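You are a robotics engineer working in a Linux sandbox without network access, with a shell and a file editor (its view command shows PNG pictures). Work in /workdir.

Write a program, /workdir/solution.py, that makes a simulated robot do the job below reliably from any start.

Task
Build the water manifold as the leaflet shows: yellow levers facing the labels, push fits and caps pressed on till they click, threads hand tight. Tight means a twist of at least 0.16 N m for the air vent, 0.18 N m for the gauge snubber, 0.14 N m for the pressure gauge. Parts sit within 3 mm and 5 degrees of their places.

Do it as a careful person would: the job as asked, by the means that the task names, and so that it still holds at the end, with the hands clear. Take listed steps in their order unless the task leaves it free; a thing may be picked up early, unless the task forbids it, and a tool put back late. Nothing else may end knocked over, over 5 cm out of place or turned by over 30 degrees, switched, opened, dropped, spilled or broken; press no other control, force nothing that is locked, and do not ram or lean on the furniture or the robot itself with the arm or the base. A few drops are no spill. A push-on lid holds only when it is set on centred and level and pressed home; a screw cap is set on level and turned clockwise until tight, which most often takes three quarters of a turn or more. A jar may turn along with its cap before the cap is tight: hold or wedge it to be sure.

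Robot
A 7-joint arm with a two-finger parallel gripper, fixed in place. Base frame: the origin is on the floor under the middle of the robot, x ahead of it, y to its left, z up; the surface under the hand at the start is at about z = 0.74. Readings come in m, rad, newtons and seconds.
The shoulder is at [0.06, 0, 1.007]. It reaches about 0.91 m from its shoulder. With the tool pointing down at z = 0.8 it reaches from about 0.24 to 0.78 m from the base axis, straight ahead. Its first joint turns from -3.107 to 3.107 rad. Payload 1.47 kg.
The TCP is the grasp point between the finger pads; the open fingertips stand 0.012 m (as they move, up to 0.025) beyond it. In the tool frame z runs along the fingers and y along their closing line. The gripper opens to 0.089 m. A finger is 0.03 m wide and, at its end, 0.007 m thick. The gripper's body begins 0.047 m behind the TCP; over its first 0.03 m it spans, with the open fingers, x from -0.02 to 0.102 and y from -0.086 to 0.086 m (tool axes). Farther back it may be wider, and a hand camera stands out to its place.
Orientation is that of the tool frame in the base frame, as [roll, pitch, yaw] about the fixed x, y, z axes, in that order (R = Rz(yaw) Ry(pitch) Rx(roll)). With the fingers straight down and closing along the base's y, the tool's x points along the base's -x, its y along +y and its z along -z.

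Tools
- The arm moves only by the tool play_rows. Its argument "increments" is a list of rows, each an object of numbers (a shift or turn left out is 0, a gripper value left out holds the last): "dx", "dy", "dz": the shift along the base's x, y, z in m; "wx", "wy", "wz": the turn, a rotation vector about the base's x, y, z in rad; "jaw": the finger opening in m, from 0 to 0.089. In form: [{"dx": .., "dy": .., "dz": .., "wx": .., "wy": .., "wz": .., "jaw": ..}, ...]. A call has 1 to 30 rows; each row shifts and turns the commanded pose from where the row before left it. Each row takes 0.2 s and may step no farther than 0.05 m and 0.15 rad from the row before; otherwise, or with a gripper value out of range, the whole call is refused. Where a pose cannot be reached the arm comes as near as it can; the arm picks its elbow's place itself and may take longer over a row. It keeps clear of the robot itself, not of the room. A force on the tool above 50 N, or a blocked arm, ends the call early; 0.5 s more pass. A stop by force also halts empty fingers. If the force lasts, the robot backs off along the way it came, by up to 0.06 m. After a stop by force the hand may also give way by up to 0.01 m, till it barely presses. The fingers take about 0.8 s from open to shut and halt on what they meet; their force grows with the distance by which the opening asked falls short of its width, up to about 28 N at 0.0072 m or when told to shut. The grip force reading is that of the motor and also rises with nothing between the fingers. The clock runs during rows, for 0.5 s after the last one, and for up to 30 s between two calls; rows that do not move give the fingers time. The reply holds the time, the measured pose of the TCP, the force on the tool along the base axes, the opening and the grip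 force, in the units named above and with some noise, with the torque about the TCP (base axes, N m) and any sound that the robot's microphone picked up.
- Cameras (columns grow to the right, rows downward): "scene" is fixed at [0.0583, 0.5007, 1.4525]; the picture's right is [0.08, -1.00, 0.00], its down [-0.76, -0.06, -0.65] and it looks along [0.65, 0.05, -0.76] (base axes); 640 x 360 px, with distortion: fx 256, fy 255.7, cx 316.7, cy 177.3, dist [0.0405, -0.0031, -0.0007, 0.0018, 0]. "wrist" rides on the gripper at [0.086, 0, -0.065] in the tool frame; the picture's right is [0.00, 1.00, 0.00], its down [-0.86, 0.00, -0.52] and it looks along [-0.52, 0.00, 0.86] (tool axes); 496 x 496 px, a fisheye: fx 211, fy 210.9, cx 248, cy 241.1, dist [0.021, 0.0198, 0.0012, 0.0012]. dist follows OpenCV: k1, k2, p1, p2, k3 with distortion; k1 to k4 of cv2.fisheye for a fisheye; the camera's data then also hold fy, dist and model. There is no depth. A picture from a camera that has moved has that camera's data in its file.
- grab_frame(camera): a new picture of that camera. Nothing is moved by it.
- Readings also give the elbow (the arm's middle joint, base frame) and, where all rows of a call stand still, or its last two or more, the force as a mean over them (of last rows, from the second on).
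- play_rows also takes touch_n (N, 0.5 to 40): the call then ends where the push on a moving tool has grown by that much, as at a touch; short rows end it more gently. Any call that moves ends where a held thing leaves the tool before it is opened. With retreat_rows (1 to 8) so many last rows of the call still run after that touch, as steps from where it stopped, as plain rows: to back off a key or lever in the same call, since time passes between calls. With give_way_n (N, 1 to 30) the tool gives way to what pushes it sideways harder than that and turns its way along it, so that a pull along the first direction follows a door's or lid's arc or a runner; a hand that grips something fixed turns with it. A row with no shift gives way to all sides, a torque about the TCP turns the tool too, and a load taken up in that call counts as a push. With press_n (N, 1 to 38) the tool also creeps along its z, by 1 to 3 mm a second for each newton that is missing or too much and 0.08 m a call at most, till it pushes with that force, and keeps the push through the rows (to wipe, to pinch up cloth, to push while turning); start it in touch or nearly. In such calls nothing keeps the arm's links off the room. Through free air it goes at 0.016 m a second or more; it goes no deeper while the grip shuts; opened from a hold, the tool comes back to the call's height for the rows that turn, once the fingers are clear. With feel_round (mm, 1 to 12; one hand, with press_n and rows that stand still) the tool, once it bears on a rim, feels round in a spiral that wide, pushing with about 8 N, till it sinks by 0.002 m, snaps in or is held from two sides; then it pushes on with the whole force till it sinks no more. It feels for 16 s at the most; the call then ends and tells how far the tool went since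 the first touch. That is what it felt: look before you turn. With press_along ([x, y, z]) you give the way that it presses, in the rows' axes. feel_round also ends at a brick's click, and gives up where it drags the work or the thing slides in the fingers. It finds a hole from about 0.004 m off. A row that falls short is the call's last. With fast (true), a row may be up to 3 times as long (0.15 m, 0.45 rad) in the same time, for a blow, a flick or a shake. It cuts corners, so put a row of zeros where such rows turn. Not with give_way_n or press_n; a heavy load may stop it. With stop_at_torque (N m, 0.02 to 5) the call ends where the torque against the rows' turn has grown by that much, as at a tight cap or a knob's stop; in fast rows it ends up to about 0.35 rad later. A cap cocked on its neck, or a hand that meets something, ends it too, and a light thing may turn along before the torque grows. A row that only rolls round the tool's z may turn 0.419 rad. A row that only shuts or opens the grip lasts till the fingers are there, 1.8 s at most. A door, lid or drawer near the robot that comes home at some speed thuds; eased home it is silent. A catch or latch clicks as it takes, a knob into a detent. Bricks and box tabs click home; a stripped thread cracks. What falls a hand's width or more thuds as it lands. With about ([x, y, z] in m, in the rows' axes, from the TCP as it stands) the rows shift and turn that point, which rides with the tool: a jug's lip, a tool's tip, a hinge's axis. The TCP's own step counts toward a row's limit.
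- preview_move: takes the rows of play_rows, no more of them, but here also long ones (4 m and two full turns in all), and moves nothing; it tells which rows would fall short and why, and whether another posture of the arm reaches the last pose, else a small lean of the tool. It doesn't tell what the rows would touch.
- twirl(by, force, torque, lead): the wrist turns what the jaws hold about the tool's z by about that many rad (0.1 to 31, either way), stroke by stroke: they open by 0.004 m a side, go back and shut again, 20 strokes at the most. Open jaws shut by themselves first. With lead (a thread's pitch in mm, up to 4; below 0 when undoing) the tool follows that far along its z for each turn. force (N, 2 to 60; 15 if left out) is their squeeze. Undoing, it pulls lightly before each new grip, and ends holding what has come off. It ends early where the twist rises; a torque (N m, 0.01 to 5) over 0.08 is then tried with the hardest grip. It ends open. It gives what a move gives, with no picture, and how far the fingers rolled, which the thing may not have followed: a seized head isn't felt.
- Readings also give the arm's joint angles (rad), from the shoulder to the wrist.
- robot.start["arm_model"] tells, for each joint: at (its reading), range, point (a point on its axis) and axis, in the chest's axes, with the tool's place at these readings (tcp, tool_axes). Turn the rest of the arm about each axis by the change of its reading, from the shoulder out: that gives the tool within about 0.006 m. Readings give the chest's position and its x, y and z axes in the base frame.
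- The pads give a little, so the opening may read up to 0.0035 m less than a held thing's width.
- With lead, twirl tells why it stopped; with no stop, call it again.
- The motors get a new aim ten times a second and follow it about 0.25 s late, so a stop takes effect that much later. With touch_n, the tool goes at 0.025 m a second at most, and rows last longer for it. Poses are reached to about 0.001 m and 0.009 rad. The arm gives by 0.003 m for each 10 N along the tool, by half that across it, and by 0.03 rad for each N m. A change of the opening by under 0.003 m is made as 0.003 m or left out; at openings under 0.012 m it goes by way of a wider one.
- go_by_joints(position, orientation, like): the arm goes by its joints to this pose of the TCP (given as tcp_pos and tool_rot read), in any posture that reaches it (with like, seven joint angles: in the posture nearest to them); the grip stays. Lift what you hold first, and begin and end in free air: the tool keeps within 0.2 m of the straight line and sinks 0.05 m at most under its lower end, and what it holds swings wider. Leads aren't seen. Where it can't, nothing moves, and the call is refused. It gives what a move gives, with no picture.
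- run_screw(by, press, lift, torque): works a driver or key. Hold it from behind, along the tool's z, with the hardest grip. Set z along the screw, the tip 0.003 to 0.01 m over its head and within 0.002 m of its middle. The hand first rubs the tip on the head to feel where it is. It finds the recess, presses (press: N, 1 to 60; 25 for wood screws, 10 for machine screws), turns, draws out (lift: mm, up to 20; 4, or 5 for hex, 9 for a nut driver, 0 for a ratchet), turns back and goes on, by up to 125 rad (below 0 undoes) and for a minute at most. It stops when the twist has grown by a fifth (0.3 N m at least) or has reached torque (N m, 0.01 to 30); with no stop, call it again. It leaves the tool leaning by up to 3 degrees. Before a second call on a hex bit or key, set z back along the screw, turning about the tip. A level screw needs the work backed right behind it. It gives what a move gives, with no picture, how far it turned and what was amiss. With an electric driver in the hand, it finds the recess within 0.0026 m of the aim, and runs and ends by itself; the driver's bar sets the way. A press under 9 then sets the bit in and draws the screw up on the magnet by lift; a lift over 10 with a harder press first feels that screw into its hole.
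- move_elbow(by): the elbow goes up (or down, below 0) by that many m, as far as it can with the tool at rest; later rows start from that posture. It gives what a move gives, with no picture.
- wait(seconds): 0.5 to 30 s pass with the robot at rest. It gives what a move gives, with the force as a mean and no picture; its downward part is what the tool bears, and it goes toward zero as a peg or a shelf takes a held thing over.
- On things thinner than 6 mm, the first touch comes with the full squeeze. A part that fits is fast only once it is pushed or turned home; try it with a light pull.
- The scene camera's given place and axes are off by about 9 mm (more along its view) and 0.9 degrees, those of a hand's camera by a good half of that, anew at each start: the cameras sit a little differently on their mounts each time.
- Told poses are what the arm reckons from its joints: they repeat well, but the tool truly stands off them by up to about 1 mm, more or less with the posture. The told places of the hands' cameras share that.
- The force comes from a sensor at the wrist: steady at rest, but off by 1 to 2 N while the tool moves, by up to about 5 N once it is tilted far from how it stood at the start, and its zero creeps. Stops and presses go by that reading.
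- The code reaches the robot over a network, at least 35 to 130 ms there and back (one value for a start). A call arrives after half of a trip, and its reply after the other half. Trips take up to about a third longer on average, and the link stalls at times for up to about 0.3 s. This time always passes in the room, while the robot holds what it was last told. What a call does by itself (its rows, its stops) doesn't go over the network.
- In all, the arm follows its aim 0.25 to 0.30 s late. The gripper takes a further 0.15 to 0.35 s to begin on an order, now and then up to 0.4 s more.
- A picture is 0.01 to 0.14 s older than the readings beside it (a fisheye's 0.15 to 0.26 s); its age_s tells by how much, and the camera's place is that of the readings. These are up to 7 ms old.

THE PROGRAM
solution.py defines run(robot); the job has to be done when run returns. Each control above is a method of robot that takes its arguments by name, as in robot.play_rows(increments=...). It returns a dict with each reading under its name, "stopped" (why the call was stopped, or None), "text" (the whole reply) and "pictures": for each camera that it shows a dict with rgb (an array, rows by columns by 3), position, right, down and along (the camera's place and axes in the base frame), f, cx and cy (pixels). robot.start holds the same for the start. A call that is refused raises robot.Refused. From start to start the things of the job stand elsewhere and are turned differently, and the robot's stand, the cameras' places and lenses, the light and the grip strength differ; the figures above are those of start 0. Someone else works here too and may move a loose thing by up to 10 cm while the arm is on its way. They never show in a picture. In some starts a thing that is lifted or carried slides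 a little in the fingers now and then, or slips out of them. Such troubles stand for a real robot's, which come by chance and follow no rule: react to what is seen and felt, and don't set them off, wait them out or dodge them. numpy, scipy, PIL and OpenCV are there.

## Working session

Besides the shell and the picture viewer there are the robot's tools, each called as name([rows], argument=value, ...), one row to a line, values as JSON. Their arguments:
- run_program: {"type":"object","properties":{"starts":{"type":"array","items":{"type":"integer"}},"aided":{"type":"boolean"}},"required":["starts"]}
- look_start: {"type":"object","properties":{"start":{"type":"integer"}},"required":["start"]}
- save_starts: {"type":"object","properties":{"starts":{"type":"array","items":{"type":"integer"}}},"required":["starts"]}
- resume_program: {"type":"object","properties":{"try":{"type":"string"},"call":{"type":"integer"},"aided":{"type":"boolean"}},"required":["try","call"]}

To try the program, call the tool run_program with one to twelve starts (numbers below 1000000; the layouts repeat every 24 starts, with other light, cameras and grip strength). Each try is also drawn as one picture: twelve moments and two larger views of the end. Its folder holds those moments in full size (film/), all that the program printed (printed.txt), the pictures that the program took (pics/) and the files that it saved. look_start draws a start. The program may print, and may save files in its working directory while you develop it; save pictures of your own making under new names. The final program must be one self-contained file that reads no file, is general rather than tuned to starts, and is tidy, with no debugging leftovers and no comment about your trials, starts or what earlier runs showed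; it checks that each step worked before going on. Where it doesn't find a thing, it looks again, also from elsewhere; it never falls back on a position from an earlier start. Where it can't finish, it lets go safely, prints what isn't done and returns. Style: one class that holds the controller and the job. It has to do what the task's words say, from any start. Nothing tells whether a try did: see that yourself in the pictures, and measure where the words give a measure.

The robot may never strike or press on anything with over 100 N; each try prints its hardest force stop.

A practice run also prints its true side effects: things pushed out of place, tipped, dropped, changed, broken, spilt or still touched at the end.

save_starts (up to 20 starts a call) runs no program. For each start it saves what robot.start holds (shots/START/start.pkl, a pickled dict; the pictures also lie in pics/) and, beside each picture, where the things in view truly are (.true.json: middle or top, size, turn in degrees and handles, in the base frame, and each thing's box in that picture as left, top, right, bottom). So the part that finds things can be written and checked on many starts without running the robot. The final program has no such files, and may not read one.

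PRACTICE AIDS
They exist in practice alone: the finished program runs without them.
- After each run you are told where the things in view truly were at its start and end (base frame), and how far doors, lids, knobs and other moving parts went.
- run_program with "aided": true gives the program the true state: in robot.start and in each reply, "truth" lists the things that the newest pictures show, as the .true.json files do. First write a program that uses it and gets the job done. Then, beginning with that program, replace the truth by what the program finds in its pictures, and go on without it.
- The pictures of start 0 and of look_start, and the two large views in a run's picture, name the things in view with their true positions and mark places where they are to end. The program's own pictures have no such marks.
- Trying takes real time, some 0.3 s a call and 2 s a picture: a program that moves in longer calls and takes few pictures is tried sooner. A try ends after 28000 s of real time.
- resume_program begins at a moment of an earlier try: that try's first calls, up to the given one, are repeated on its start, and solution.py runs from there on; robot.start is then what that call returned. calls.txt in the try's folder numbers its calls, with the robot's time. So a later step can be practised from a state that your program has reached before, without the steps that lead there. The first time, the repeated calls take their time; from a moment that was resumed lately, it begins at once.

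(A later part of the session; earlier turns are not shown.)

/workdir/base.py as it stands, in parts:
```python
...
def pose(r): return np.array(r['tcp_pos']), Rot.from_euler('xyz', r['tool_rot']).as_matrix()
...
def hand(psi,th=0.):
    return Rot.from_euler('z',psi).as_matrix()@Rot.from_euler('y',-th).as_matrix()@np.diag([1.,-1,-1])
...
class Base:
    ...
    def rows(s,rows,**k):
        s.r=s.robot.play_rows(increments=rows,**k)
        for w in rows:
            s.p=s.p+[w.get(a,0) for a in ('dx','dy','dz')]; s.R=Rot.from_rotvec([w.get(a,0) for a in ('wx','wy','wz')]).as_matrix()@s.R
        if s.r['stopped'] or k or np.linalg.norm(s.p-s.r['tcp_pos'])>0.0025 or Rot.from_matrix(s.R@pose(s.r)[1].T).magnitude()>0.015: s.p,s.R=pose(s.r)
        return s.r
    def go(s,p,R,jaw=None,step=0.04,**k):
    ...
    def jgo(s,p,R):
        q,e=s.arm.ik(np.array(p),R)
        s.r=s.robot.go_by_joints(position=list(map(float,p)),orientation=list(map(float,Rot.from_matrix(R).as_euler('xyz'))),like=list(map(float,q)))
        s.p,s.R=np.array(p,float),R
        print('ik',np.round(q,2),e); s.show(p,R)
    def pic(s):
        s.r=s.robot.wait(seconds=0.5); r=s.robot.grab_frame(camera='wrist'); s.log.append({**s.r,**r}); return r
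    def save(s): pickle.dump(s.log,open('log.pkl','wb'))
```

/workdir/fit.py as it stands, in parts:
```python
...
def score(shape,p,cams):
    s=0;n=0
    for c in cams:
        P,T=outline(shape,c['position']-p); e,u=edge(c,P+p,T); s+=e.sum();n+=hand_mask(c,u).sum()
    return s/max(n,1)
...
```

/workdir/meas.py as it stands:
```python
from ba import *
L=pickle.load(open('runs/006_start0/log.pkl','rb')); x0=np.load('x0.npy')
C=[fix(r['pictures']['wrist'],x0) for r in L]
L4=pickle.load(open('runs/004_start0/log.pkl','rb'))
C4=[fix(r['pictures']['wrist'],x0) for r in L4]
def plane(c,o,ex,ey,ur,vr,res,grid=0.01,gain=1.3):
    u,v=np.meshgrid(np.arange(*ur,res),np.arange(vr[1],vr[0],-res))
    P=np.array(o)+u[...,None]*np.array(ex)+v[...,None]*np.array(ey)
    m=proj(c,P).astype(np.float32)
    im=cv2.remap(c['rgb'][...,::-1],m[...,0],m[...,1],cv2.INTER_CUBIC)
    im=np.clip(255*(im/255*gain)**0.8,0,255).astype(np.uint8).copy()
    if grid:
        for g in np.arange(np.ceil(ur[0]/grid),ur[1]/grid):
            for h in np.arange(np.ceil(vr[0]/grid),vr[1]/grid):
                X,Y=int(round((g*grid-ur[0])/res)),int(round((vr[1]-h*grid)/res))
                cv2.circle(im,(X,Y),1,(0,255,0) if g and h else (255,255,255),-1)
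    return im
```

View /workdir/v/a.png

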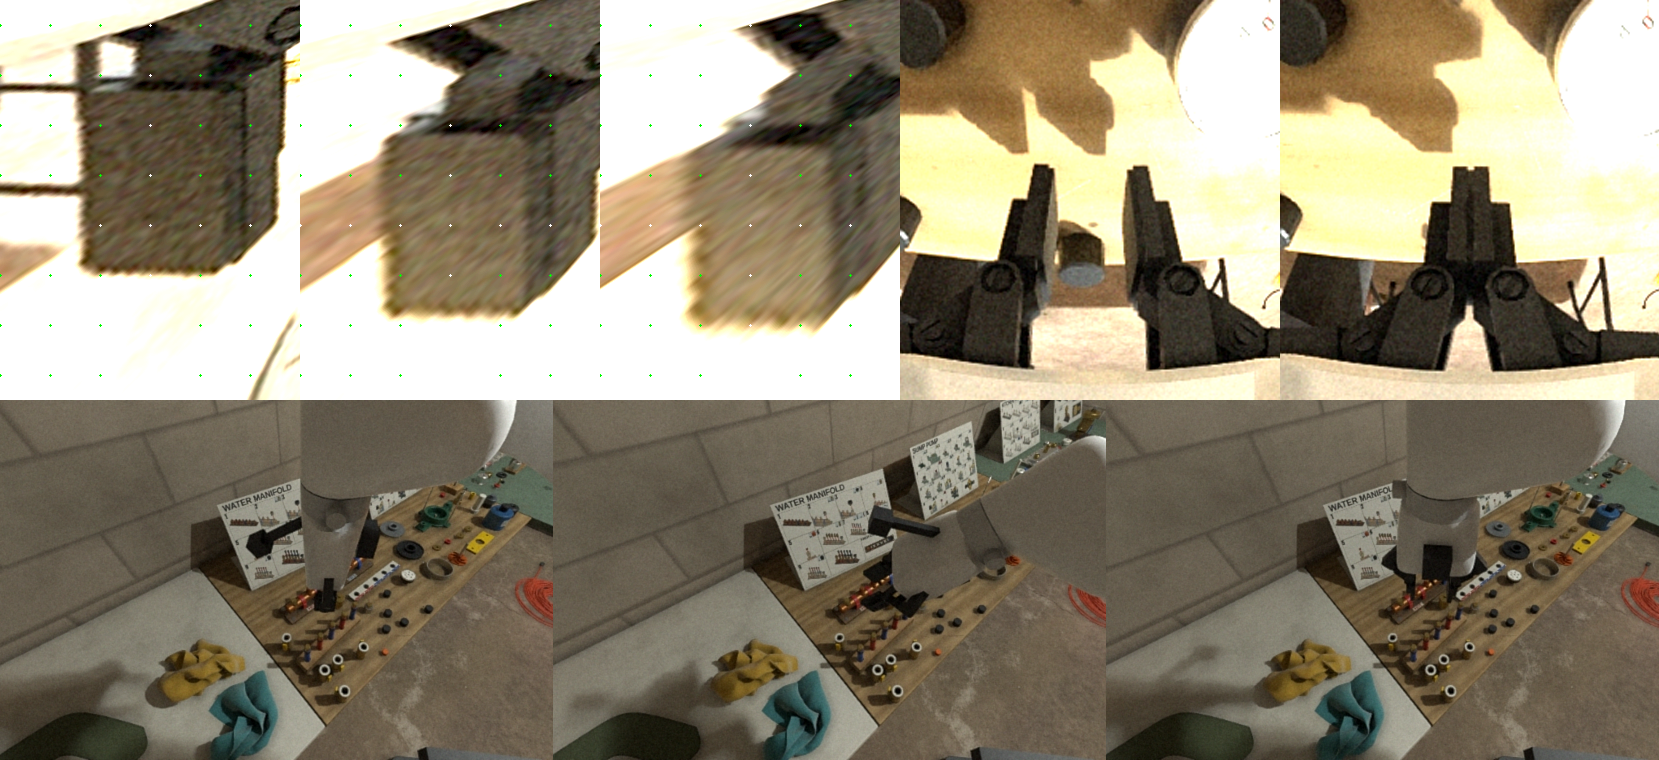

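```bash
cd /workdir; cat >> base.py <<'E'
D=np.radians
def tip(gap): return np.interp(gap,[0,.012,.025,.04,.06,.089],[.0245,.0253,.0254,.0243,.0212,.0123])
class Exp(Base):
    def show(s,p,R): pass
    def st(s,tag=''):
        r=s.r; extra=[l for l in r['text'].split('\n') if l.split(':')[0] not in ('t','tcp_pos','tool_rot','ft_force','wrist_torque','finger_gap','gripper_force','joint angles','elbow','chest position','chest axes',"joints allow a turn about the tool's z of")]
        print(tag,r['t'],r['tcp_pos'],'base z %.1f'%((r['tcp_pos'][2]-s.off[2]-.74)*1e3),'F',r['ft_force'],'T',r['wrist_torque'],r['finger_gap'],r['gripper_force'],[e[:130] for e in extra])
    def pick(s,xy,z0,dia,low,psi,th,safe=0.92):
        """low: height of the lowest finger corner above the part's base"""
        R=hand(psi,th); t=tip(dia)
        fw=np.array([np.cos(psi),np.sin(psi),0])
        s.off=np.array([0,0,low+t*np.cos(th)+0.0145*abs(np.sin(th))])-fw*(t-0.010)*np.sin(th)
        p=np.array([*xy,z0])+s.off
        s.go([*s.p[:2],max(safe,s.p[2])],s.R)
        s.go([*p[:2],safe],R,jaw=dia+0.014)
        s.go(p+[0,0,0.02],R); s.go(p,R,step=0.005); s.rows([{}])
        s.rows([{'jaw':0.0}]); s.st('grip')
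        s.off=np.array(s.r['tcp_pos'])-[*xy,z0]; s.psi=psi; s.th=th
        s.go([*p[:2],safe],R)
    def at(s,xy,z,psi,**k):
        Rz=Rot.from_euler('z',psi-s.psi).as_matrix(); s.off=Rz@s.off; s.psi=psi
        s.go(np.array([*xy,z])+s.off,hand(psi,s.th),**k)
    def turn(s,a,n,**k):
        about=[-s.off[0],-s.off[1],0.0]
        z=k.pop('dz',0.)
        y0=pose(s.r)[1]
        s.r=s.robot.play_rows(increments=[{'wz':float(a/n),'dz':z/n}]*n,about=list(map(float,about)),**k)
        s.p,s.R=pose(s.r); d=Rot.from_matrix(s.R@y0.T).as_rotvec()[2]
        s.off=Rot.from_euler('z',d).as_matrix()@s.off; s.psi+=d
        return d
E
cat base.py > solution.py; cat >> solution.py <<'E'
def run(robot):
    b=Exp(robot)
    b.jgo([0.5,0.3,0.95],hand(D(44)))
    b.pick((0.533,0.3177),0.74,0.0285,0.003,D(25),D(25)); b.pic()
    port=(0.7418,0.3258); mid=D(25)
    b.at(port,0.87,mid+D(45)); b.at(port,0.815,mid+D(45)); b.pic(); b.st('hover')
    b.at(port,0.79,mid+D(45),step=0.002,touch_n=3); b.st('touch'); b.pic()
    b.rows([{}]*4,press_n=5,press_along=[0,0,-1]); b.st('press'); b.pic()
    for i in range(14):
        d=b.turn(-D(90),12,press_n=3,press_along=[0,0,-1],stop_at_torque=0.2); b.st('turn %.0f'%np.degrees(d))
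        if b.r['stopped']: break
        b.rows([{'jaw':0.038}]); z=b.r['tcp_pos'][2]-b.off[2]
        b.at(port,z,mid+D(45)); b.rows([{'jaw':0}]); b.st('regrip')
    b.r=robot.wait(seconds=1); b.st('wait')
    b.pic()
    b.rows([{'jaw':0.045}]); b.go(b.p+[0,0,0.05],b.R); b.pic()
    b.save()
E
```

```text
(no output)
```

run_program(starts=[0], aided=true)

```text
start 0: the program ran to its end; ended at 162 s after 83 calls; force stops 0; side effects: none; picture: runs/008_start0/film.png
truly, at the start (base frame, m): label bar middle [0.657, 0.283, 0.747], turned -45.0 degrees; push-fit valve middle [0.297, 0.456, 0.77], turned -46.0 degrees; red riser middle [0.374, 0.474, 0.799], turned -42.0 degrees; test cap middle [0.459, 0.269, 0.75], turned 43.0 degrees; push-fit valve middle [0.327, 0.422, 0.77], turned -53.0 degrees; red riser middle [0.445, 0.41, 0.799], turned -42.0 degrees; test cap middle [0.488, 0.21, 0.75], turned 125.0 degrees; push-fit valve middle [0.377, 0.354, 0.77], turned 97.0 degrees; blue riser middle [0.338, 0.507, 0.799], turned -42.0 degrees; test cap middle [0.545, 0.122, 0.75], turned -48.0 degrees; push-fit valve middle [0.254, 0.413, 0.77], turned 166.0 degrees; blue riser middle [0.48, 0.378, 0.799], turned -42.0 degrees; test cap middle [0.518, 0.256, 0.75], turned 143.0 degrees; push-fit valve middle [0.379, 0.569, 0.77], turned -97.0 degrees; blue riser middle [0.409, 0.442, 0.799], turned -42.0 degrees; test cap middle [0.598, 0.249, 0.75], turned -119.0 degrees
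truly, at the end (base frame, m): label bar middle [0.657, 0.283, 0.747], turned -45.0 degrees; push-fit valve middle [0.297, 0.456, 0.77], turned -46.0 degrees; red riser middle [0.374, 0.474, 0.799], turned -42.0 degrees; test cap middle [0.459, 0.269, 0.75], turned 43.0 degrees; push-fit valve middle [0.327, 0.422, 0.77], turned -53.0 degrees; red riser middle [0.445, 0.41, 0.799], turned -42.0 degrees; test cap middle [0.488, 0.21, 0.75], turned 125.0 degrees; push-fit valve middle [0.377, 0.354, 0.77], turned 97.0 degrees; blue riser middle [0.338, 0.507, 0.799], turned -42.0 degrees; test cap middle [0.545, 0.122, 0.75], turned -48.0 degrees; push-fit valve middle [0.254, 0.413, 0.77], turned 166.0 degrees; blue riser middle [0.48, 0.386, 0.799], turned -45.0 degrees; test cap middle [0.518, 0.256, 0.75], turned 143.0 degrees; push-fit valve middle [0.379, 0.569, 0.77], turned -97.0 degrees; blue riser middle [0.409, 0.442, 0.799], turned -42.0 degrees; test cap middle [0.598, 0.249, 0.75], turned -119.0 degrees
0.0288 27.7 []
regrip 71.7 [0.7391, 0.3204, 0.832] base z 59.9 F [-15.5, 3.3, 4.1] T [0.09, 0.28, 0.15] 0.0288 28.2 ['mean force: [-12.07, 3.39, 3.31]']
turn -90 74.7 [0.7356, 0.3288, 0.8319] base z 59.8 F [-16.7, 5.0, 2.0] T [0.14, 0.35, 0.02] 0.0288 27.3 []
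regrip 80.7 [0.7384, 0.3182, 0.8323] base z 60.2 F [-14.4, 2.9, 3.6] T [0.07, 0.31, 0.17] 0.0288 27.9 ['mean force: [-11.97, 3.13, 2.77]']
turn -90 83.7 [0.7339, 0.3293, 0.8323] base z 60.2 F [-17.8, 5.8, 2.2] T [0.13, 0.3, 0.06] 0.0288 27.6 []
regrip 89.7 [0.7387, 0.3186, 0.8337] base z 61.6 F [-19.1, 3.5, 5.9] T [0.11, 0.4, 0.18] 0.0288 28.3 ['mean force: [-15.96, 3.24, 4.9]']
turn -90 92.7 [0.7369, 0.3284, 0.8337] base z 61.6 F [-14.4, 7.4, 1.4] T [0.17, 0.35, 0.05] 0.0288 27.5 []
regrip 98.7 [0.7378, 0.3163, 0.8364] base z 64.3 F [-17.7, 3.5, 5.2] T [0.09, 0.29, 0.19] 0.0288 27.6 ['mean force: [-13.8, 3.52, 3.86]']
turn -90 101.7 [0.7323, 0.3299, 0.8364] base z 64.3 F [-20.6, 8.6, 1.3] T [0.29, 0.26, 0.05] 0.0284 28.1 []
regrip 108.1 [0.7382, 0.317, 0.8382] base z 66.1 F [-24.9, 3.3, 7.1] T [0.11, 0.29, 0.22] 0.0284 28.4 ['mean force: [-18.34, 4.99, 5.46]']
turn -90 111.1 [0.7337, 0.3294, 0.8382] base z 66.1 F [-23.8, 9.3, 1.6] T [0.24, 0.47, 0.06] 0.0284 27.6 []
regrip 117.5 [0.7382, 0.3165, 0.8399] base z 67.8 F [-28.6, 3.3, 7.9] T [0.05, 0.44, 0.26] 0.0288 28.0 ['mean force: [-22.06, 4.67, 5.11]']
turn -91 120.5 [0.7363, 0.3282, 0.8401] base z 68.0 F [-22.7, 10.2, 2.7] T [0.23, 0.45, 0.07] 0.0284 28.0 []
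regrip 127.5 [0.7381, 0.3167, 0.8408] base z 68.7 F [-26.8, 4.1, 7.0] T [0.16, 0.29, 0.23] 0.0288 27.6 ['mean force: [-20.67, 5.61, 5.29]']
turn -90 130.5 [0.7357, 0.3287, 0.8404] base z 68.3 F [-21.1, 10.9, 0.6] T [0.29, 0.4, 0.07] 0.0284 28.5 []
regrip 136.7 [0.7379, 0.3161, 0.8424] base z 70.3 F [-25.2, 5.8, 6.1] T [0.16, 0.38, 0.28] 0.0284 27.9 ['mean force: [-20.18, 6.82, 4.71]']
turn -90 139.7 [0.7349, 0.3289, 0.8424] base z 70.3 F [-22.5, 12.6, 0.3] T [0.29, 0.37, 0.09] 0.0284 28.0 []
regrip 146.1 [0.7379, 0.3155, 0.8448] base z 72.7 F [-26.0, 6.9, 5.6] T [0.13, 0.43, 0.3] 0.0284 28.5 ['mean force: [-21.32, 7.89, 4.39]']
turn -90 149.1 [0.7345, 0.329, 0.8449] base z 72.8 F [-23.4, 13.7, 1.6] T [0.32, 0.47, 0.1] 0.0284 28.0 []
regrip 155.5 [0.7546, 0.298, 0.847] base z 74.9 F [0.0, 0.3, 0.6] T [-0.08, 0.01, -0.02] 0.0 21.7 ['mean force: [0.09, 0.05, 0.43]']
wait 157.0 [0.7545, 0.298, 0.8469] base z 74.8 F [-0.1, 0.1, 0.4] T [-0.04, -0.01, -0.02] 0.0 22.2 ['mean force: [0.0, 0.23, 0.47]']
```

```bash
cd /workdir; head -14 runs/008_start0/printed.txt | cut -c1-260; cat > showlog.py <<'E'
import pickle,sys,cv2,numpy as np
L=pickle.load(open(sys.argv[1]+'/log.pkl','rb'))
sel=eval(sys.argv[2]) if len(sys.argv)>2 else range(len(L))
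ims=[np.clip(255*(cv2.resize(L[i]['pictures']['wrist']['rgb'][150:400,123:373,::-1],(380,380),interpolation=cv2.INTER_CUBIC)/255*1.3)**.75,0,255).astype(np.uint8) for i in sel]
while len(ims)%5 and len(ims)>5: ims.append(ims[0]*0)
cv2.imwrite('v/a.png',np.vstack([np.hstack(ims[i:i+5]) for i in range(0,len(ims),5)]))
E
python3 showlog.py runs/008_start0 "[0,1,2,3,5]"
```

```text
ik [ 0.6   0.22  0.    1.81 -0.    1.11 -0.17] 1.5415375384521574e-05
grip 11.6 [0.5273, 0.3149, 0.7721] base z 0.2 F [0.0, 0.2, 0.3] T [0.01, 0.0, 0.03] 0.0288 28.0 ['mean force: [0.01, -0.12, 0.33]']
hover 19.6 [0.7397, 0.3197, 0.8472] base z 75.1 F [0.4, -0.1, -0.7] T [-0.03, 0.06, 0.02] 0.0288 27.9 ['mean force: [0.18, -0.02, -0.78]']
touch 21.8 [0.739, 0.3208, 0.8349] base z 62.8 F [1.1, 2.4, 0.1] T [-0.01, 0.08, 0.06] 0.0288 27.3 ["stopped in row 8: the force on the tool changed by as much as was asked; the commanded pose now lies on the row's line, as far alo"]
press 24.3 [0.739, 0.3208, 0.8348] base z 62.7 F [-0.8, 1.8, 4.2] T [-0.02, 0.18, 0.04] 0.0288 28.3 ['mean force: [-0.19, 2.08, 2.79]']
turn -90 28.4 [0.7353, 0.3287, 0.8347] base z 62.6 F [0.1, 4.1, 1.1] T [0.09, 0.12, 0.06] 0.0288 27.5 []
regrip 34.2 [0.7387, 0.3204, 0.834] base z 61.9 F [-4.0, 0.0, 1.2] T [-0.01, 0.13, 0.04] 0.0288 28.3 ['mean force: [-2.49, -0.07, 1.01]']
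turn -90 37.2 [0.7349, 0.329, 0.8339] base z 61.8 F [-5.1, 0.4, 3.1] T [-0.05, 0.23, 0.02] 0.0288 27.6 []
regrip 44.0 [0.7386, 0.3194, 0.8312] base z 59.1 F [-4.1, 0.0, 1.5] T [-0.02, 0.1, 0.06] 0.0284 28.3 ['mean force: [-2.38, -0.21, 1.07]']
turn -90 47.0 [0.7342, 0.3293, 0.8311] base z 59.0 F [-7.7, -0.4, 2.6] T [0.23, 0.2, 0.02] 0.0284 27.4 []
regrip 53.8 [0.7384, 0.3184, 0.8306] base z 58.5 F [-10.7, 0.5, 3.1] T [0.02, 0.25, 0.12] 0.0284 27.5 ['mean force: [-8.25, 0.58, 2.16]']
turn -90 57.0 [0.7337, 0.3295, 0.8307] base z 58.6 F [-13.2, 2.0, 2.5] T [0.18, 0.31, 0.01] 0.0284 27.5 []
regrip 62.9 [0.7387, 0.3192, 0.8315] base z 59.4 F [-12.4, 1.0, 3.1] T [0.05, 0.23, 0.11] 0.0288 27.8 ['mean force: [-9.22, 1.38, 2.36]']
turn -90 65.9 [0.7343, 0.3292, 0.8312] base z 59.1 F [-14.0, 3.2, 3.6] T [0.16, 0.38, 0.0] 0.0288 27.7 []
```

View /workdir/v/a.png

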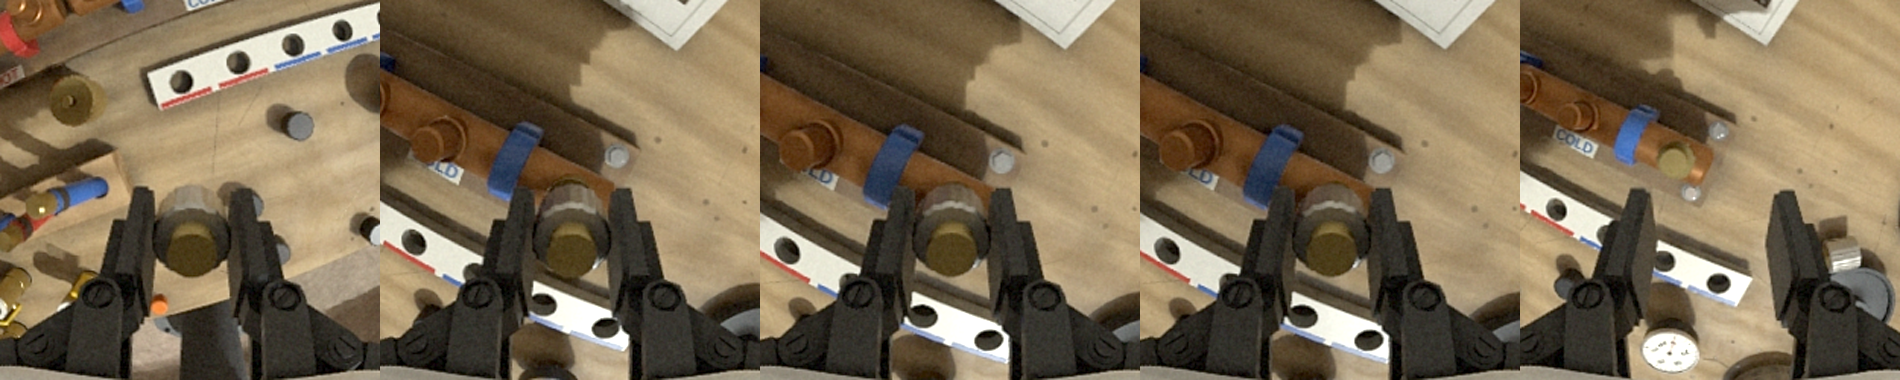

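```bash
cd /workdir; cat >> base.py <<'E'
class Exp2(Exp):
    def rows(s,rows,**k):
        s.r=s.robot.play_rows(increments=rows,**k)
        P=[s.p];Rs=[s.R]
        for w in rows:
            P.append(P[-1]+[w.get(a,0) for a in ('dx','dy','dz')]); Rs.append(Rot.from_rotvec([w.get(a,0) for a in ('wx','wy','wz')]).as_matrix()@Rs[-1])
        s.p,s.R=P[-1].copy(),Rs[-1]
        if s.r['stopped'] and 'stop_at_torque' in k:
            p,R=pose(s.r); d=Rot.from_matrix(R@s.R.T).as_rotvec()[2]; Rz=Rot.from_euler('z',d).as_matrix()
            s.R=Rz@s.R; s.p=s.axis+Rz@(s.p-s.axis)
        if s.r['stopped'] or 'press_n' in k: s.p[2]=s.r['tcp_pos'][2]-s.r['ft_force'][2]*0.00028
        if 'feel_round' in k: s.p[:2]=s.r['tcp_pos'][:2]
        return s.r
    def st(s,tag=''):
        Exp.st(s,tag+' e'+str(np.round((s.r['tcp_pos']-s.p)*1e3,1)))
    def turn(s,xy,a,n,dz=0.,**k):
        s.axis=np.array([*xy,0]); rows=[]; p=s.p; Rz=Rot.from_euler('z',a/n).as_matrix(); R0=s.R
        for i in range(n):
            q=s.axis+Rz@(p-s.axis)+[0,0,dz/n]; rows.append(dict(dx=float(q[0]-p[0]),dy=float(q[1]-p[1]),dz=dz/n,wz=float(a/n))); p=q
        s.rows(rows,**k)
        d=Rot.from_matrix(s.R@R0.T).as_rotvec()[2]
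        s.off=Rot.from_euler('z',d).as_matrix()@s.off; s.psi+=d
        return d
    def look(s,xy,psi,z=0.9):
        s.go([*s.p[:2],z+0.02],s.R)
        for a in (0,0.8):
            s.go([xy[0],xy[1],z],hand(psi+a,D(25))); s.pic()
E
cat base.py > solution.py; cat >> solution.py <<'E'
def run(robot):
    b=Exp2(robot)
    b.jgo([0.5,0.3,0.95],hand(D(44)))
    b.pick((0.533,0.3177),0.74,0.0285,0.003,D(80),D(25))
    port=(0.7418,0.3258); mid=D(25)
    b.at(port,0.87,mid+D(45)); b.at(port,0.815,mid+D(45)); b.pic(); b.st('hover')
    b.at(port,0.79,mid+D(45),step=0.002,touch_n=3); b.st('touch')
    b.rows([{}]*4,press_n=5,press_along=[0,0,-1]); b.st('press')
    for i in range(12):
        d=b.turn(port,-D(90),12,press_n=4,press_along=[0,0,-1],stop_at_torque=0.2); b.st('turn %.0f'%np.degrees(d))
        if b.r['stopped']: break
        b.rows([{'jaw':0.038}]); b.st('open')
        b.turn(port,D(90),12); b.rows([{'jaw':0}]); b.st('regrip')
    b.r=robot.wait(seconds=1); b.st('wait')
    b.pic()
    b.rows([{'jaw':0.045}]); b.go(b.p+[0,0,0.05],b.R); b.pic()
    b.save()
E
```

```text
(no output)
```

run_program(starts=[0], aided=true)

```text
start 0: the program ran to its end; ended at 105 s after 54 calls; force stops 1, the hardest at 50 N; side effects: none; picture: runs/009_start0/film.png
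truly, at the start (base frame, m): label bar middle [0.657, 0.283, 0.747], turned -45.0 degrees; push-fit valve middle [0.297, 0.456, 0.77], turned -46.0 degrees; red riser middle [0.374, 0.474, 0.799], turned -42.0 degrees; test cap middle [0.459, 0.269, 0.75], turned 43.0 degrees; push-fit valve middle [0.327, 0.422, 0.77], turned -53.0 degrees; red riser middle [0.445, 0.41, 0.799], turned -42.0 degrees; test cap middle [0.488, 0.21, 0.75], turned 125.0 degrees; push-fit valve middle [0.377, 0.354, 0.77], turned 97.0 degrees; blue riser middle [0.338, 0.507, 0.799], turned -42.0 degrees; test cap middle [0.545, 0.122, 0.75], turned -48.0 degrees; push-fit valve middle [0.254, 0.413, 0.77], turned 166.0 degrees; blue riser middle [0.48, 0.378, 0.799], turned -42.0 degrees; test cap middle [0.518, 0.256, 0.75], turned 143.0 degrees; push-fit valve middle [0.379, 0.569, 0.77], turned -97.0 degrees; blue riser middle [0.409, 0.442, 0.799], turned -42.0 degrees; test cap middle [0.598, 0.249, 0.75], turned -119.0 degrees
truly, at the end (base frame, m): label bar middle [0.657, 0.283, 0.747], turned -45.0 degrees; push-fit valve middle [0.297, 0.456, 0.77], turned -46.0 degrees; red riser middle [0.374, 0.474, 0.799], turned -42.0 degrees; test cap middle [0.459, 0.269, 0.75], turned 43.0 degrees; push-fit valve middle [0.327, 0.422, 0.77], turned -53.0 degrees; red riser middle [0.445, 0.41, 0.799], turned -42.0 degrees; test cap middle [0.488, 0.21, 0.75], turned 125.0 degrees; push-fit valve middle [0.377, 0.354, 0.77], turned 97.0 degrees; blue riser middle [0.338, 0.507, 0.799], turned -42.0 degrees; test cap middle [0.545, 0.122, 0.75], turned -48.0 degrees; push-fit valve middle [0.254, 0.413, 0.77], turned 166.0 degrees; blue riser middle [0.48, 0.378, 0.799],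 turned -42.0 degrees; test cap middle [0.518, 0.256, 0.75], turned 143.0 degrees; push-fit valve middle [0.379, 0.569, 0.77], turned -97.0 degrees; blue riser middle [0.409, 0.442, 0.799], turned -42.0 degrees; test cap middle [0.598, 0.249, 0.75], turned -119.0 degrees
]
open e[-4.   0.1  1. ] 65.1 [0.7318, 0.3301, 0.8271] base z 53.4 F [0.0, -0.3, 0.2] T [0.03, 0.02, 0.02] 0.0376 0.1 ['mean force: [0.13, -0.25, 0.36]', 'stops so far: 1, the hardest at 50 N']
regrip e[ 0.1 -2.6 -0.5] 69.7 [0.7377, 0.3172, 0.8256] base z 51.9 F [3.7, 0.2, 0.7] T [-0.08, -0.01, -0.02] 0.0284 27.7 ['mean force: [2.24, 0.16, 0.27]', 'stops so far: 1, the hardest at 50 N']
turn -90 e[-4.   0.1  1. ] 72.7 [0.7318, 0.3301, 0.8255] base z 51.8 F [-5.4, -0.8, 3.7] T [0.07, 0.07, 0.01] 0.0284 27.6 ['stops so far: 1, the hardest at 50 N']
open e[-4.   0.1  0.9] 74.3 [0.7318, 0.3301, 0.8254] base z 51.7 F [0.1, -0.4, 0.3] T [0.05, 0.03, 0.04] 0.0376 0.0 ['mean force: [0.1, -0.21, 0.25]', 'stops so far: 1, the hardest at 50 N']
regrip e[-0.1 -2.7 -0.5] 78.5 [0.7375, 0.3171, 0.824] base z 50.3 F [4.1, 0.2, 0.3] T [-0.05, -0.01, -0.02] 0.0284 28.0 ['mean force: [2.57, 0.17, 0.18]', 'stops so far: 1, the hardest at 50 N']
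turn -90 e[-4.1  0.3  1. ] 81.5 [0.7317, 0.3303, 0.8236] base z 49.9 F [-5.6, -1.0, 3.5] T [0.04, 0.07, 0.01] 0.0284 27.9 ['stops so far: 1, the hardest at 50 N']
open e[-4.1  0.2  1. ] 83.1 [0.7317, 0.3302, 0.8236] base z 49.9 F [-0.1, -0.7, 0.3] T [0.08, 0.01, 0.04] 0.0376 0.0 ['mean force: [-0.03, -0.49, 0.24]', 'stops so far: 1, the hardest at 50 N']
regrip e[-0.1 -3.2 -0.6] 87.2 [0.7375, 0.3166, 0.822] base z 48.3 F [3.2, 0.1, 0.4] T [-0.02, -0.02, -0.02] 0.0284 27.6 ['mean force: [2.1, 0.04, 0.21]', 'stops so far: 1, the hardest at 50 N']
turn -90 e[-4.6  0.2  1.3] 90.2 [0.7312, 0.3302, 0.8217] base z 48.0 F [-8.3, -1.0, 4.6] T [-0.02, 0.23, 0.02] 0.0284 27.8 ['stops so far: 1, the hardest at 50 N']
open e[-4.6  0.2  1.3] 92.0 [0.7312, 0.3302, 0.8217] base z 48.0 F [-0.1, -0.4, 0.2] T [0.05, 0.01, 0.04] 0.0376 0.0 ['mean force: [0.04, -0.22, 0.16]', 'stops so far: 1, the hardest at 50 N']
regrip e[-0.4 -3.8 -0.2] 96.6 [0.7372, 0.316, 0.8202] base z 46.5 F [3.4, 0.2, 0.4] T [-0.05, -0.04, -0.03] 0.0284 28.0 ['mean force: [2.34, 0.13, 0.13]', 'stops so far: 1, the hardest at 50 N']
turn -48 e[-3.7 -2.5  0.3] 98.8 [0.7309, 0.3224, 0.8204] base z 46.7 F [0.7, -0.9, 1.0] T [0.03, 0.19, 0.02] 0.0284 27.5 ['stops so far: 1, the hardest at 50 N', 'stopped in row 8: the torque grew by the amount asked; the commanded pose is now the measured one']
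wait e[-3.7 -2.5  0.3] 100.3 [0.7309, 0.3224, 0.8204] base z 46.7 F [-0.1, -0.5, 1.0] T [0.02, 0.13, 0.01] 0.0284 27.8 ['mean force: [0.04, -0.47, 1.07]', 'stops so far: 1, the hardest at 50 N']
```

```bash
cd /workdir; d=$(ls -d runs/* | tail -1); echo $d; cut -c1-250 $d/printed.txt | sed "s/\['mean force.*\]'\]//"
```

```text
runs/009_start0
ik [ 0.6   0.22  0.    1.81 -0.    1.11 -0.17] 1.5415375384521574e-05
grip e[-2.  -0.3  1.8] 12.6 [0.5299, 0.3111, 0.7737] base z 1.8 F [0.0, 0.2, 0.3] T [-0.07, 0.02, 0.0] 0.0288 28.0 ['mean force: [0.14, -0.01, 0.22]', 'stops so far: 1, the hardest at 50 N']
hover e[-1.4 -0.4  1.5] 19.6 [0.7362, 0.3194, 0.8502] base z 76.5 F [0.2, -0.1, -0.8] T [-0.02, 0.03, 0.02] 0.0288 27.8 ['mean force: [0.25, 0.1, -0.88]', 'stops so far: 1, the hardest at 50 N']
touch e[-0.4 -0.3 -0. ] 21.8 [0.7372, 0.3195, 0.8412] base z 67.5 F [2.2, 0.5, -0.1] T [0.01, -0.03, 0.01] 0.0288 27.9 ['stops so far: 1, the hardest at 50 N', "stopped in row 8: the force on the tool changed by as much as was asked; the commanded po
press e[-0.5 -0.2  0.8] 23.2 [0.7371, 0.3196, 0.8413] base z 67.6 F [2.1, 0.4, 2.9] T [0.01, -0.07, 0.0] 0.0288 28.1 ['mean force: [1.98, 0.21, 2.45]', 'stops so far: 1, the hardest at 50 N']
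turn -90 e[-1.8 -0.7  0.9] 26.2 [0.734, 0.3293, 0.8365] base z 62.8 F [0.0, -0.3, 3.3] T [-0.01, 0.03, 0.05] 0.0288 27.7 ['stops so far: 1, the hardest at 50 N']
open e[-1.8 -0.7  0.8] 28.2 [0.734, 0.3293, 0.8364] base z 62.7 F [0.0, -0.5, -0.1] T [0.05, 0.01, 0.02] 0.038 0.1 ['mean force: [0.22, -0.34, 0.18]', 'stops so far: 1, the hardest at 50 N']
regrip e[ 0.2 -1.6 -1. ] 33.4 [0.7378, 0.3182, 0.8346] base z 60.9 F [4.0, -0.3, 0.4] T [-0.05, -0.05, -0.02] 0.0288 28.0 ['mean force: [2.5, -0.11, 0.07]', 'stops so far: 1, the hardest at 50 N']
turn -90 e[-2.9 -0.1  1.1] 36.5 [0.7329, 0.3299, 0.8341] base z 60.4 F [-4.1, -1.9, 4.1] T [-0.2, 0.06, 0.03] 0.0288 27.7 ['stops so far: 1, the hardest at 50 N']
open e[-2.9 -0.2  1.1] 38.1 [0.7329, 0.3298, 0.8341] base z 60.4 F [0.2, -0.4, 0.0] T [0.05, 0.01, 0.03] 0.038 0.0 ['mean force: [0.09, -0.25, 0.22]', 'stops so far: 1, the hardest at 50 N']
regrip e[ 0.1 -1.8 -1. ] 42.5 [0.7377, 0.318, 0.832] base z 58.3 F [4.0, 0.0, 0.5] T [-0.07, -0.03, -0.01] 0.0288 27.7 ['mean force: [2.61, -0.1, 0.13]', 'stops so far: 1, the hardest at 50 N']
turn -90 e[-3.  -0.1  1.4] 45.5 [0.7328, 0.3299, 0.832] base z 58.3 F [-7.6, -3.1, 4.9] T [0.01, 0.05, -0.01] 0.0288 28.0 ['stops so far: 1, the hardest at 50 N']
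open e[-3.1 -0.1  1.4] 47.1 [0.7327, 0.3299, 0.832] base z 58.3 F [0.0, -0.5, 0.0] T [0.07, -0.01, 0.04] 0.038 0.1 ['mean force: [0.1, -0.62, 0.13]', 'stops so far: 1, the hardest at 50 N']
regrip e[ 0.3 -1.8 -0.9] 51.4 [0.7379, 0.318, 0.8297] base z 56.0 F [3.4, 0.0, 0.0] T [-0.04, -0.05, -0.03] 0.0284 27.4 ['mean force: [2.44, -0.06, 0.02]', 'stops so far: 1, the hardest at 50 N']
turn -90 e[-3.3 -0.2  1.1] 54.4 [0.7325, 0.3298, 0.8295] base z 55.8 F [-7.2, -2.3, 4.1] T [0.0, -0.01, -0.01] 0.0284 28.1 ['stops so far: 1, the hardest at 50 N']
open e[-3.4 -0.2  1.1] 56.0 [0.7324, 0.3298, 0.8295] base z 55.8 F [-0.2, -0.4, 0.1] T [0.04, -0.02, 0.03] 0.0376 0.1 ['mean force: [-0.11, -0.35, 0.32]', 'stops so far: 1, the hardest at 50 N']
regrip e[-0.  -2.4 -1.1] 60.5 [0.7376, 0.3174, 0.8273] base z 53.6 F [3.4, -0.7, 0.6] T [-0.04, -0.13, -0.01] 0.0284 28.6 ['mean force: [2.25, -0.35, 0.45]', 'stops so far: 1, the hardest at 50 N']
turn -90 e[-4.   0.1  1.1] 63.5 [0.7318, 0.3301, 0.8272] base z 53.5 F [-5.7, -1.5, 4.0] T [-0.03, 0.02, 0.0] 0.0284 27.6 ['stops so far: 1, the hardest at 50 N']
open e[-4.   0.1  1. ] 65.1 [0.7318, 0.3301, 0.8271] base z 53.4 F [0.0, -0.3, 0.2] T [0.03, 0.02, 0.02] 0.0376 0.1 ['mean force: [0.13, -0.25, 0.36]', 'stops so far: 1, the hardest at 50 N']
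regrip e[ 0.1 -2.6 -0.5] 69.7 [0.7377, 0.3172, 0.8256] base z 51.9 F [3.7, 0.2, 0.7] T [-0.08, -0.01, -0.02] 0.0284 27.7 ['mean force: [2.24, 0.16, 0.27]', 'stops so far: 1, the hardest at 50 N']
turn -90 e[-4.   0.1  1. ] 72.7 [0.7318, 0.3301, 0.8255] base z 51.8 F [-5.4, -0.8, 3.7] T [0.07, 0.07, 0.01] 0.0284 27.6 ['stops so far: 1, the hardest at 50 N']
open e[-4.   0.1  0.9] 74.3 [0.7318, 0.3301, 0.8254] base z 51.7 F [0.1, -0.4, 0.3] T [0.05, 0.03, 0.04] 0.0376 0.0 ['mean force: [0.1, -0.21, 0.25]', 'stops so far: 1, the hardest at 50 N']
regrip e[-0.1 -2.7 -0.5] 78.5 [0.7375, 0.3171, 0.824] base z 50.3 F [4.1, 0.2, 0.3] T [-0.05, -0.01, -0.02] 0.0284 28.0 ['mean force: [2.57, 0.17, 0.18]', 'stops so far: 1, the hardest at 50 N']
turn -90 e[-4.1  0.3  1. ] 81.5 [0.7317, 0.3303, 0.8236] base z 49.9 F [-5.6, -1.0, 3.5] T [0.04, 0.07, 0.01] 0.0284 27.9 ['stops so far: 1, the hardest at 50 N']
open e[-4.1  0.2  1. ] 83.1 [0.7317, 0.3302, 0.8236] base z 49.9 F [-0.1, -0.7, 0.3] T [0.08, 0.01, 0.04] 0.0376 0.0 ['mean force: [-0.03, -0.49, 0.24]', 'stops so far: 1, the hardest at 50 N']
regrip e[-0.1 -3.2 -0.6] 87.2 [0.7375, 0.3166, 0.822] base z 48.3 F [3.2, 0.1, 0.4] T [-0.02, -0.02, -0.02] 0.0284 27.6 ['mean force: [2.1, 0.04, 0.21]', 'stops so far: 1, the hardest at 50 N']
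turn -90 e[-4.6  0.2  1.3] 90.2 [0.7312, 0.3302, 0.8217] base z 48.0 F [-8.3, -1.0, 4.6] T [-0.02, 0.23, 0.02] 0.0284 27.8 ['stops so far: 1, the hardest at 50 N']
open e[-4.6  0.2  1.3] 92.0 [0.7312, 0.3302, 0.8217] base z 48.0 F [-0.1, -0.4, 0.2] T [0.05, 0.01, 0.04] 0.0376 0.0 ['mean force: [0.04, -0.22, 0.16]', 'stops so far: 1, the hardest at 50 N']
regrip e[-0.4 -3.8 -0.2] 96.6 [0.7372, 0.316, 0.8202] base z 46.5 F [3.4, 0.2, 0.4] T [-0.05, -0.04, -0.03] 0.0284 28.0 ['mean force: [2.34, 0.13, 0.13]', 'stops so far: 1, the hardest at 50 N']
turn -48 e[-3.7 -2.5  0.3] 98.8 [0.7309, 0.3224, 0.8204] base z 46.7 F [0.7, -0.9, 1.0] T [0.03, 0.19, 0.02] 0.0284 27.5 ['stops so far: 1, the hardest at 50 N', 'stopped in row 8: the torque grew by the amount asked; the commanded pose is now the me
wait e[-3.7 -2.5  0.3] 100.3 [0.7309, 0.3224, 0.8204] base z 46.7 F [-0.1, -0.5, 1.0] T [0.02, 0.13, 0.01] 0.0284 27.8 ['mean force: [0.04, -0.47, 1.07]', 'stops so far: 1, the hardest at 50 N']
```

```bash
cd /workdir; cat > tr.py <<'E'
import pickle,sys
L=pickle.load(open(sys.argv[1]+'/log.pkl','rb'))
for i,r in enumerate(L):
    print(i,len(r['truth']),[(t['name'],t['centre'],t['size'],t['yaw'],t['tilt'],t['foot_top_z'],{k:v for k,v in t.items() if k not in('name','centre','size','yaw','tilt','foot_top_z')}) for t in r['truth'] if t['name'] not in ('test cap','push-fit valve','red riser','blue riser','label bar') or abs(t['foot_top_z'][0]-0.744)>0.006])
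E
python3 tr.py runs/009_start0;python3 tr.py runs/008_start0; python3 showlog.py runs/009_start0; python3 - <<'E'
from fit import *
L=pickle.load(open('runs/009_start0/log.pkl','rb'))
c=fix(L[-1]['pictures']['wrist'],x0)
sh=[(14.3,0,24.9),(8,24.9,36.4)]
print([(z,round(score(sh,np.array([0.7418,0.3258,.74+z*1e-3]),[c]),2)) for z in range(54,68)])
E
```

```text
0 16 []
1 16 []
2 16 []
0 16 []
1 16 []
2 16 []
3 16 []
4 16 []
5 16 []
[(54, np.float64(0.48)), (55, np.float64(0.49)), (56, np.float64(0.5)), (57, np.float64(0.5)), (58, np.float64(0.5)), (59, np.float64(0.49)), (60, np.float64(0.48)), (61, np.float64(0.45)), (62, np.float64(0.43)), (63, np.float64(0.42)), (64, np.float64(0.4)), (65, np.float64(0.39)), (66, np.float64(0.39)), (67, np.float64(0.38))]
```

View /workdir/v/a.png

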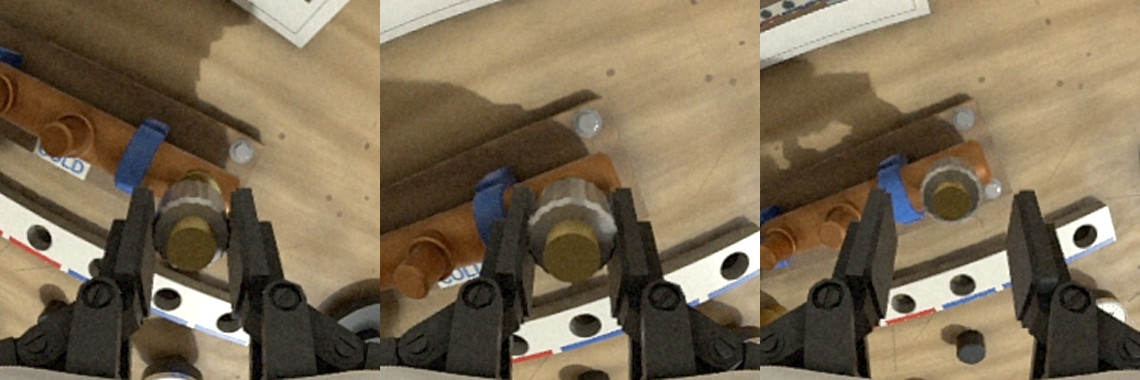

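```bash
cd /workdir; cat base.py > solution.py; cat >> solution.py <<'E'
def run(robot):
    b=Exp2(robot)
    c=robot.start['pictures']['scene']; al=c['along']; z=-c['right']
    p=c['position']+0.38*al+0.08*z
    for y in (al,np.cross(al,z)):
        for sg in (1,):
            R=np.c_[np.cross(sg*y,z),sg*y,z]
            b.r=robot.go_by_joints(position=list(map(float,p)),orientation=list(map(float,Rot.from_matrix(R).as_euler('xyz')))); b.p,b.R=p.copy(),R
            for jaw in (0.035,0.065):
                b.rows([{'jaw':jaw}]); w=robot.wait(seconds=.5); b.log.append({**w,**robot.grab_frame(camera='scene')})
    b.jgo([0.5,0.3,1.05],hand(D(44)))
    b.pick((0.533,0.3177),0.74,0.0285,0.004,D(-10),D(25))
    port=(0.7418,0.3258); mid=D(25)
    b.at(port,0.87,mid+D(45)); b.at(port,0.815,mid+D(45)); b.st('hover')
    b.at(port,0.79,mid+D(45),step=0.002,touch_n=5); b.st('touch')
    b.at(port,0.8015,mid+D(45),step=0.002); b.st('down')
    for i in range(15):
        T=[]
        for j in range(6 if i>5 else 1):
            if i>5: b.turn(port,-D(15),3,dz=-0.00006)
            else: b.turn(port,-D(90),12,dz=-0.00036)
            T.append(b.r['wrist_torque'][2])
            if 'sound' in b.r['text'] or b.r['stopped']: b.st('!!')
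        print(T); b.st('turn %d'%i)
        if max(T)>0.3: break
        b.rows([{'jaw':0.038}])
        b.turn(port,D(90),12); b.rows([{'jaw':0}])
    b.rows([{'jaw':0.045}]); b.st('open'); b.go(b.p+[0,0,0.02],b.R); b.pic()
    b.save()
E
sed -i "s/('t','tcp_pos'/('t','mean force','stops so far','tcp_pos'/" base.py solution.py
```

```text
(no output)
```

run_program(starts=[0], aided=true)

```text
start 0: the program ran to its end; ended at 164 s after 105 calls; force stops 0; side effects: none; picture: runs/010_start0/film.png
truly, at the start (base frame, m): label bar middle [0.657, 0.283, 0.747], turned -45.0 degrees; push-fit valve middle [0.297, 0.456, 0.77], turned -46.0 degrees; red riser middle [0.374, 0.474, 0.799], turned -42.0 degrees; test cap middle [0.459, 0.269, 0.75], turned 43.0 degrees; push-fit valve middle [0.327, 0.422, 0.77], turned -53.0 degrees; red riser middle [0.445, 0.41, 0.799], turned -42.0 degrees; test cap middle [0.488, 0.21, 0.75], turned 125.0 degrees; push-fit valve middle [0.377, 0.354, 0.77], turned 97.0 degrees; blue riser middle [0.338, 0.507, 0.799], turned -42.0 degrees; test cap middle [0.545, 0.122, 0.75], turned -48.0 degrees; push-fit valve middle [0.254, 0.413, 0.77], turned 166.0 degrees; blue riser middle [0.48, 0.378, 0.799], turned -42.0 degrees; test cap middle [0.518, 0.256, 0.75], turned 143.0 degrees; push-fit valve middle [0.379, 0.569, 0.77], turned -97.0 degrees; blue riser middle [0.409, 0.442, 0.799], turned -42.0 degrees; test cap middle [0.598, 0.249, 0.75], turned -119.0 degrees
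truly, at the end (base frame, m): label bar middle [0.657, 0.283, 0.747], turned -45.0 degrees; push-fit valve middle [0.297, 0.456, 0.77], turned -46.0 degrees; red riser middle [0.374, 0.474, 0.799], turned -42.0 degrees; test cap middle [0.459, 0.269, 0.75], turned 43.0 degrees; push-fit valve middle [0.327, 0.422, 0.77], turned -53.0 degrees; red riser middle [0.445, 0.41, 0.799], turned -42.0 degrees; test cap middle [0.488, 0.21, 0.75], turned 125.0 degrees; push-fit valve middle [0.377, 0.354, 0.77], turned 97.0 degrees; blue riser middle [0.338, 0.507, 0.799], turned -42.0 degrees; test cap middle [0.545, 0.122, 0.75], turned -48.0 degrees; push-fit valve middle [0.254, 0.413, 0.77], turned 166.0 degrees; blue riser middle [0.48, 0.378, 0.799], turned -42.0 degrees; test cap middle [0.518, 0.256, 0.75], turned 143.0 degrees; push-fit valve middle [0.379, 0.569, 0.77], turned -97.0 degrees; blue riser middle [0.409, 0.442, 0.799], turned -42.0 degrees; test cap middle [0.598, 0.249, 0.75], turned -119.0 degrees
.38 -0.17] 8.975040664312876e-05
grip e[-0.3  0.1  0.6] 28.1 [0.5264, 0.3189, 0.7735] base z 0.6 F [0.1, -0.6, 0.3] T [0.06, 0.04, 0.01] 0.0288 27.2 []
hover e[0.1 0.3 0. ] 33.3 [0.7396, 0.3198, 0.8485] base z 75.0 F [0.2, -0.1, -0.5] T [-0.03, 0.04, 0.01] 0.0288 27.8 []
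touch e[-0.6  1.2  0.3] 35.9 [0.7389, 0.3207, 0.836] base z 62.5 F [0.0, 1.1, 1.0] T [-0.03, 0.02, 0.03] 0.0288 28.3 ["stopped in row 10: the force on the tool changed by as much as was asked; the commanded pose now lies on the row's line, as far al"]
down e[-0.6  1.2  1. ] 36.7 [0.7389, 0.3207, 0.836] base z 62.5 F [0.4, 2.6, 0.7] T [-0.02, -0.03, -0.02] 0.0288 27.9 []
[0.0]
turn 0 e[-0.1  0.7  1.4] 39.7 [0.7354, 0.3288, 0.836] base z 62.5 F [-1.0, -0.3, 0.1] T [0.08, 0.03, 0.0] 0.0288 28.3 []
[0.01]
turn 1 e[-0.9  0.9  0.8] 48.1 [0.7346, 0.329, 0.8351] base z 61.6 F [-4.2, -0.5, 0.1] T [0.0, 0.1, 0.01] 0.0288 27.8 []
[0.03]
turn 2 e[-0.6  0.9  0.9] 57.9 [0.7349, 0.329, 0.8348] base z 61.3 F [-3.6, -0.6, 0.4] T [0.1, 0.03, 0.03] 0.0288 27.9 []
[0.01]
turn 3 e[-0.9  0.8  1.7] 67.2 [0.7346, 0.3289, 0.8353] base z 61.8 F [0.2, 0.6, 0.1] T [-0.03, 0.16, 0.01] 0.0288 27.8 []
[0.03]
turn 4 e[-1.1  0.9  1.6] 75.7 [0.7344, 0.329, 0.8348] base z 61.3 F [-3.5, -1.4, 0.2] T [0.07, 0.12, 0.03] 0.0288 28.2 []
[0.04]
turn 5 e[-0.8  1.   2.4] 84.0 [0.7347, 0.3291, 0.8352] base z 61.7 F [-4.0, -0.9, 0.4] T [0.05, 0.08, 0.04] 0.0288 28.1 []
[0.07, 0.05, 0.03, 0.04, 0.04, 0.01]
turn 6 e[-0.7  1.   3.4] 97.5 [0.7348, 0.3291, 0.8359] base z 62.4 F [-1.4, 0.5, 1.5] T [-0.01, 0.02, 0.01] 0.0288 28.2 []
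[0.05, 0.04, 0.03, 0.06, 0.06, 0.02]
turn 7 e[-0.8  1.   3.1] 110.0 [0.7347, 0.3291, 0.8352] base z 61.7 F [-0.8, 0.2, 0.0] T [0.04, 0.04, 0.02] 0.0288 28.1 []
[0.04, 0.04, 0.03, 0.04, 0.01, 0.02]
turn 8 e[-1.   0.8  3.2] 123.0 [0.7345, 0.3289, 0.835] base z 61.5 F [-4.2, -1.4, 0.1] T [0.03, 0.01, 0.02] 0.0288 27.6 []
[0.0, 0.03, 0.04, 0.04, 0.04, 0.03]
turn 9 e[-1.2  1.1  3.7] 136.3 [0.7343, 0.3292, 0.8351] base z 61.6 F [-3.6, -1.9, 0.5] T [0.05, 0.03, 0.03] 0.0288 27.7 []
[-0.01, 0.03, 0.02, 0.03, 0.02, 0.02]
turn 10 e[-0.9  0.9  4.1] 148.7 [0.7346, 0.329, 0.8351] base z 61.6 F [-0.4, 0.5, 0.4] T [0.05, -0.01, 0.02] 0.0284 27.9 []
[-0.02, 0.04, 0.05, 0.11, 0.28, 0.4]
turn 11 e[-0.9  0.9  4.6] 161.3 [0.7346, 0.329, 0.8353] base z 61.8 F [-1.4, -1.8, 0.2] T [-0.03, 0.01, 0.4] 0.0288 27.9 []
open e[-0.9  1.   4.8] 162.5 [0.7346, 0.3291, 0.8355] base z 62.0 F [-0.3, -0.2, 0.0] T [0.02, -0.04, 0.03] 0.0448 0.0 []
```

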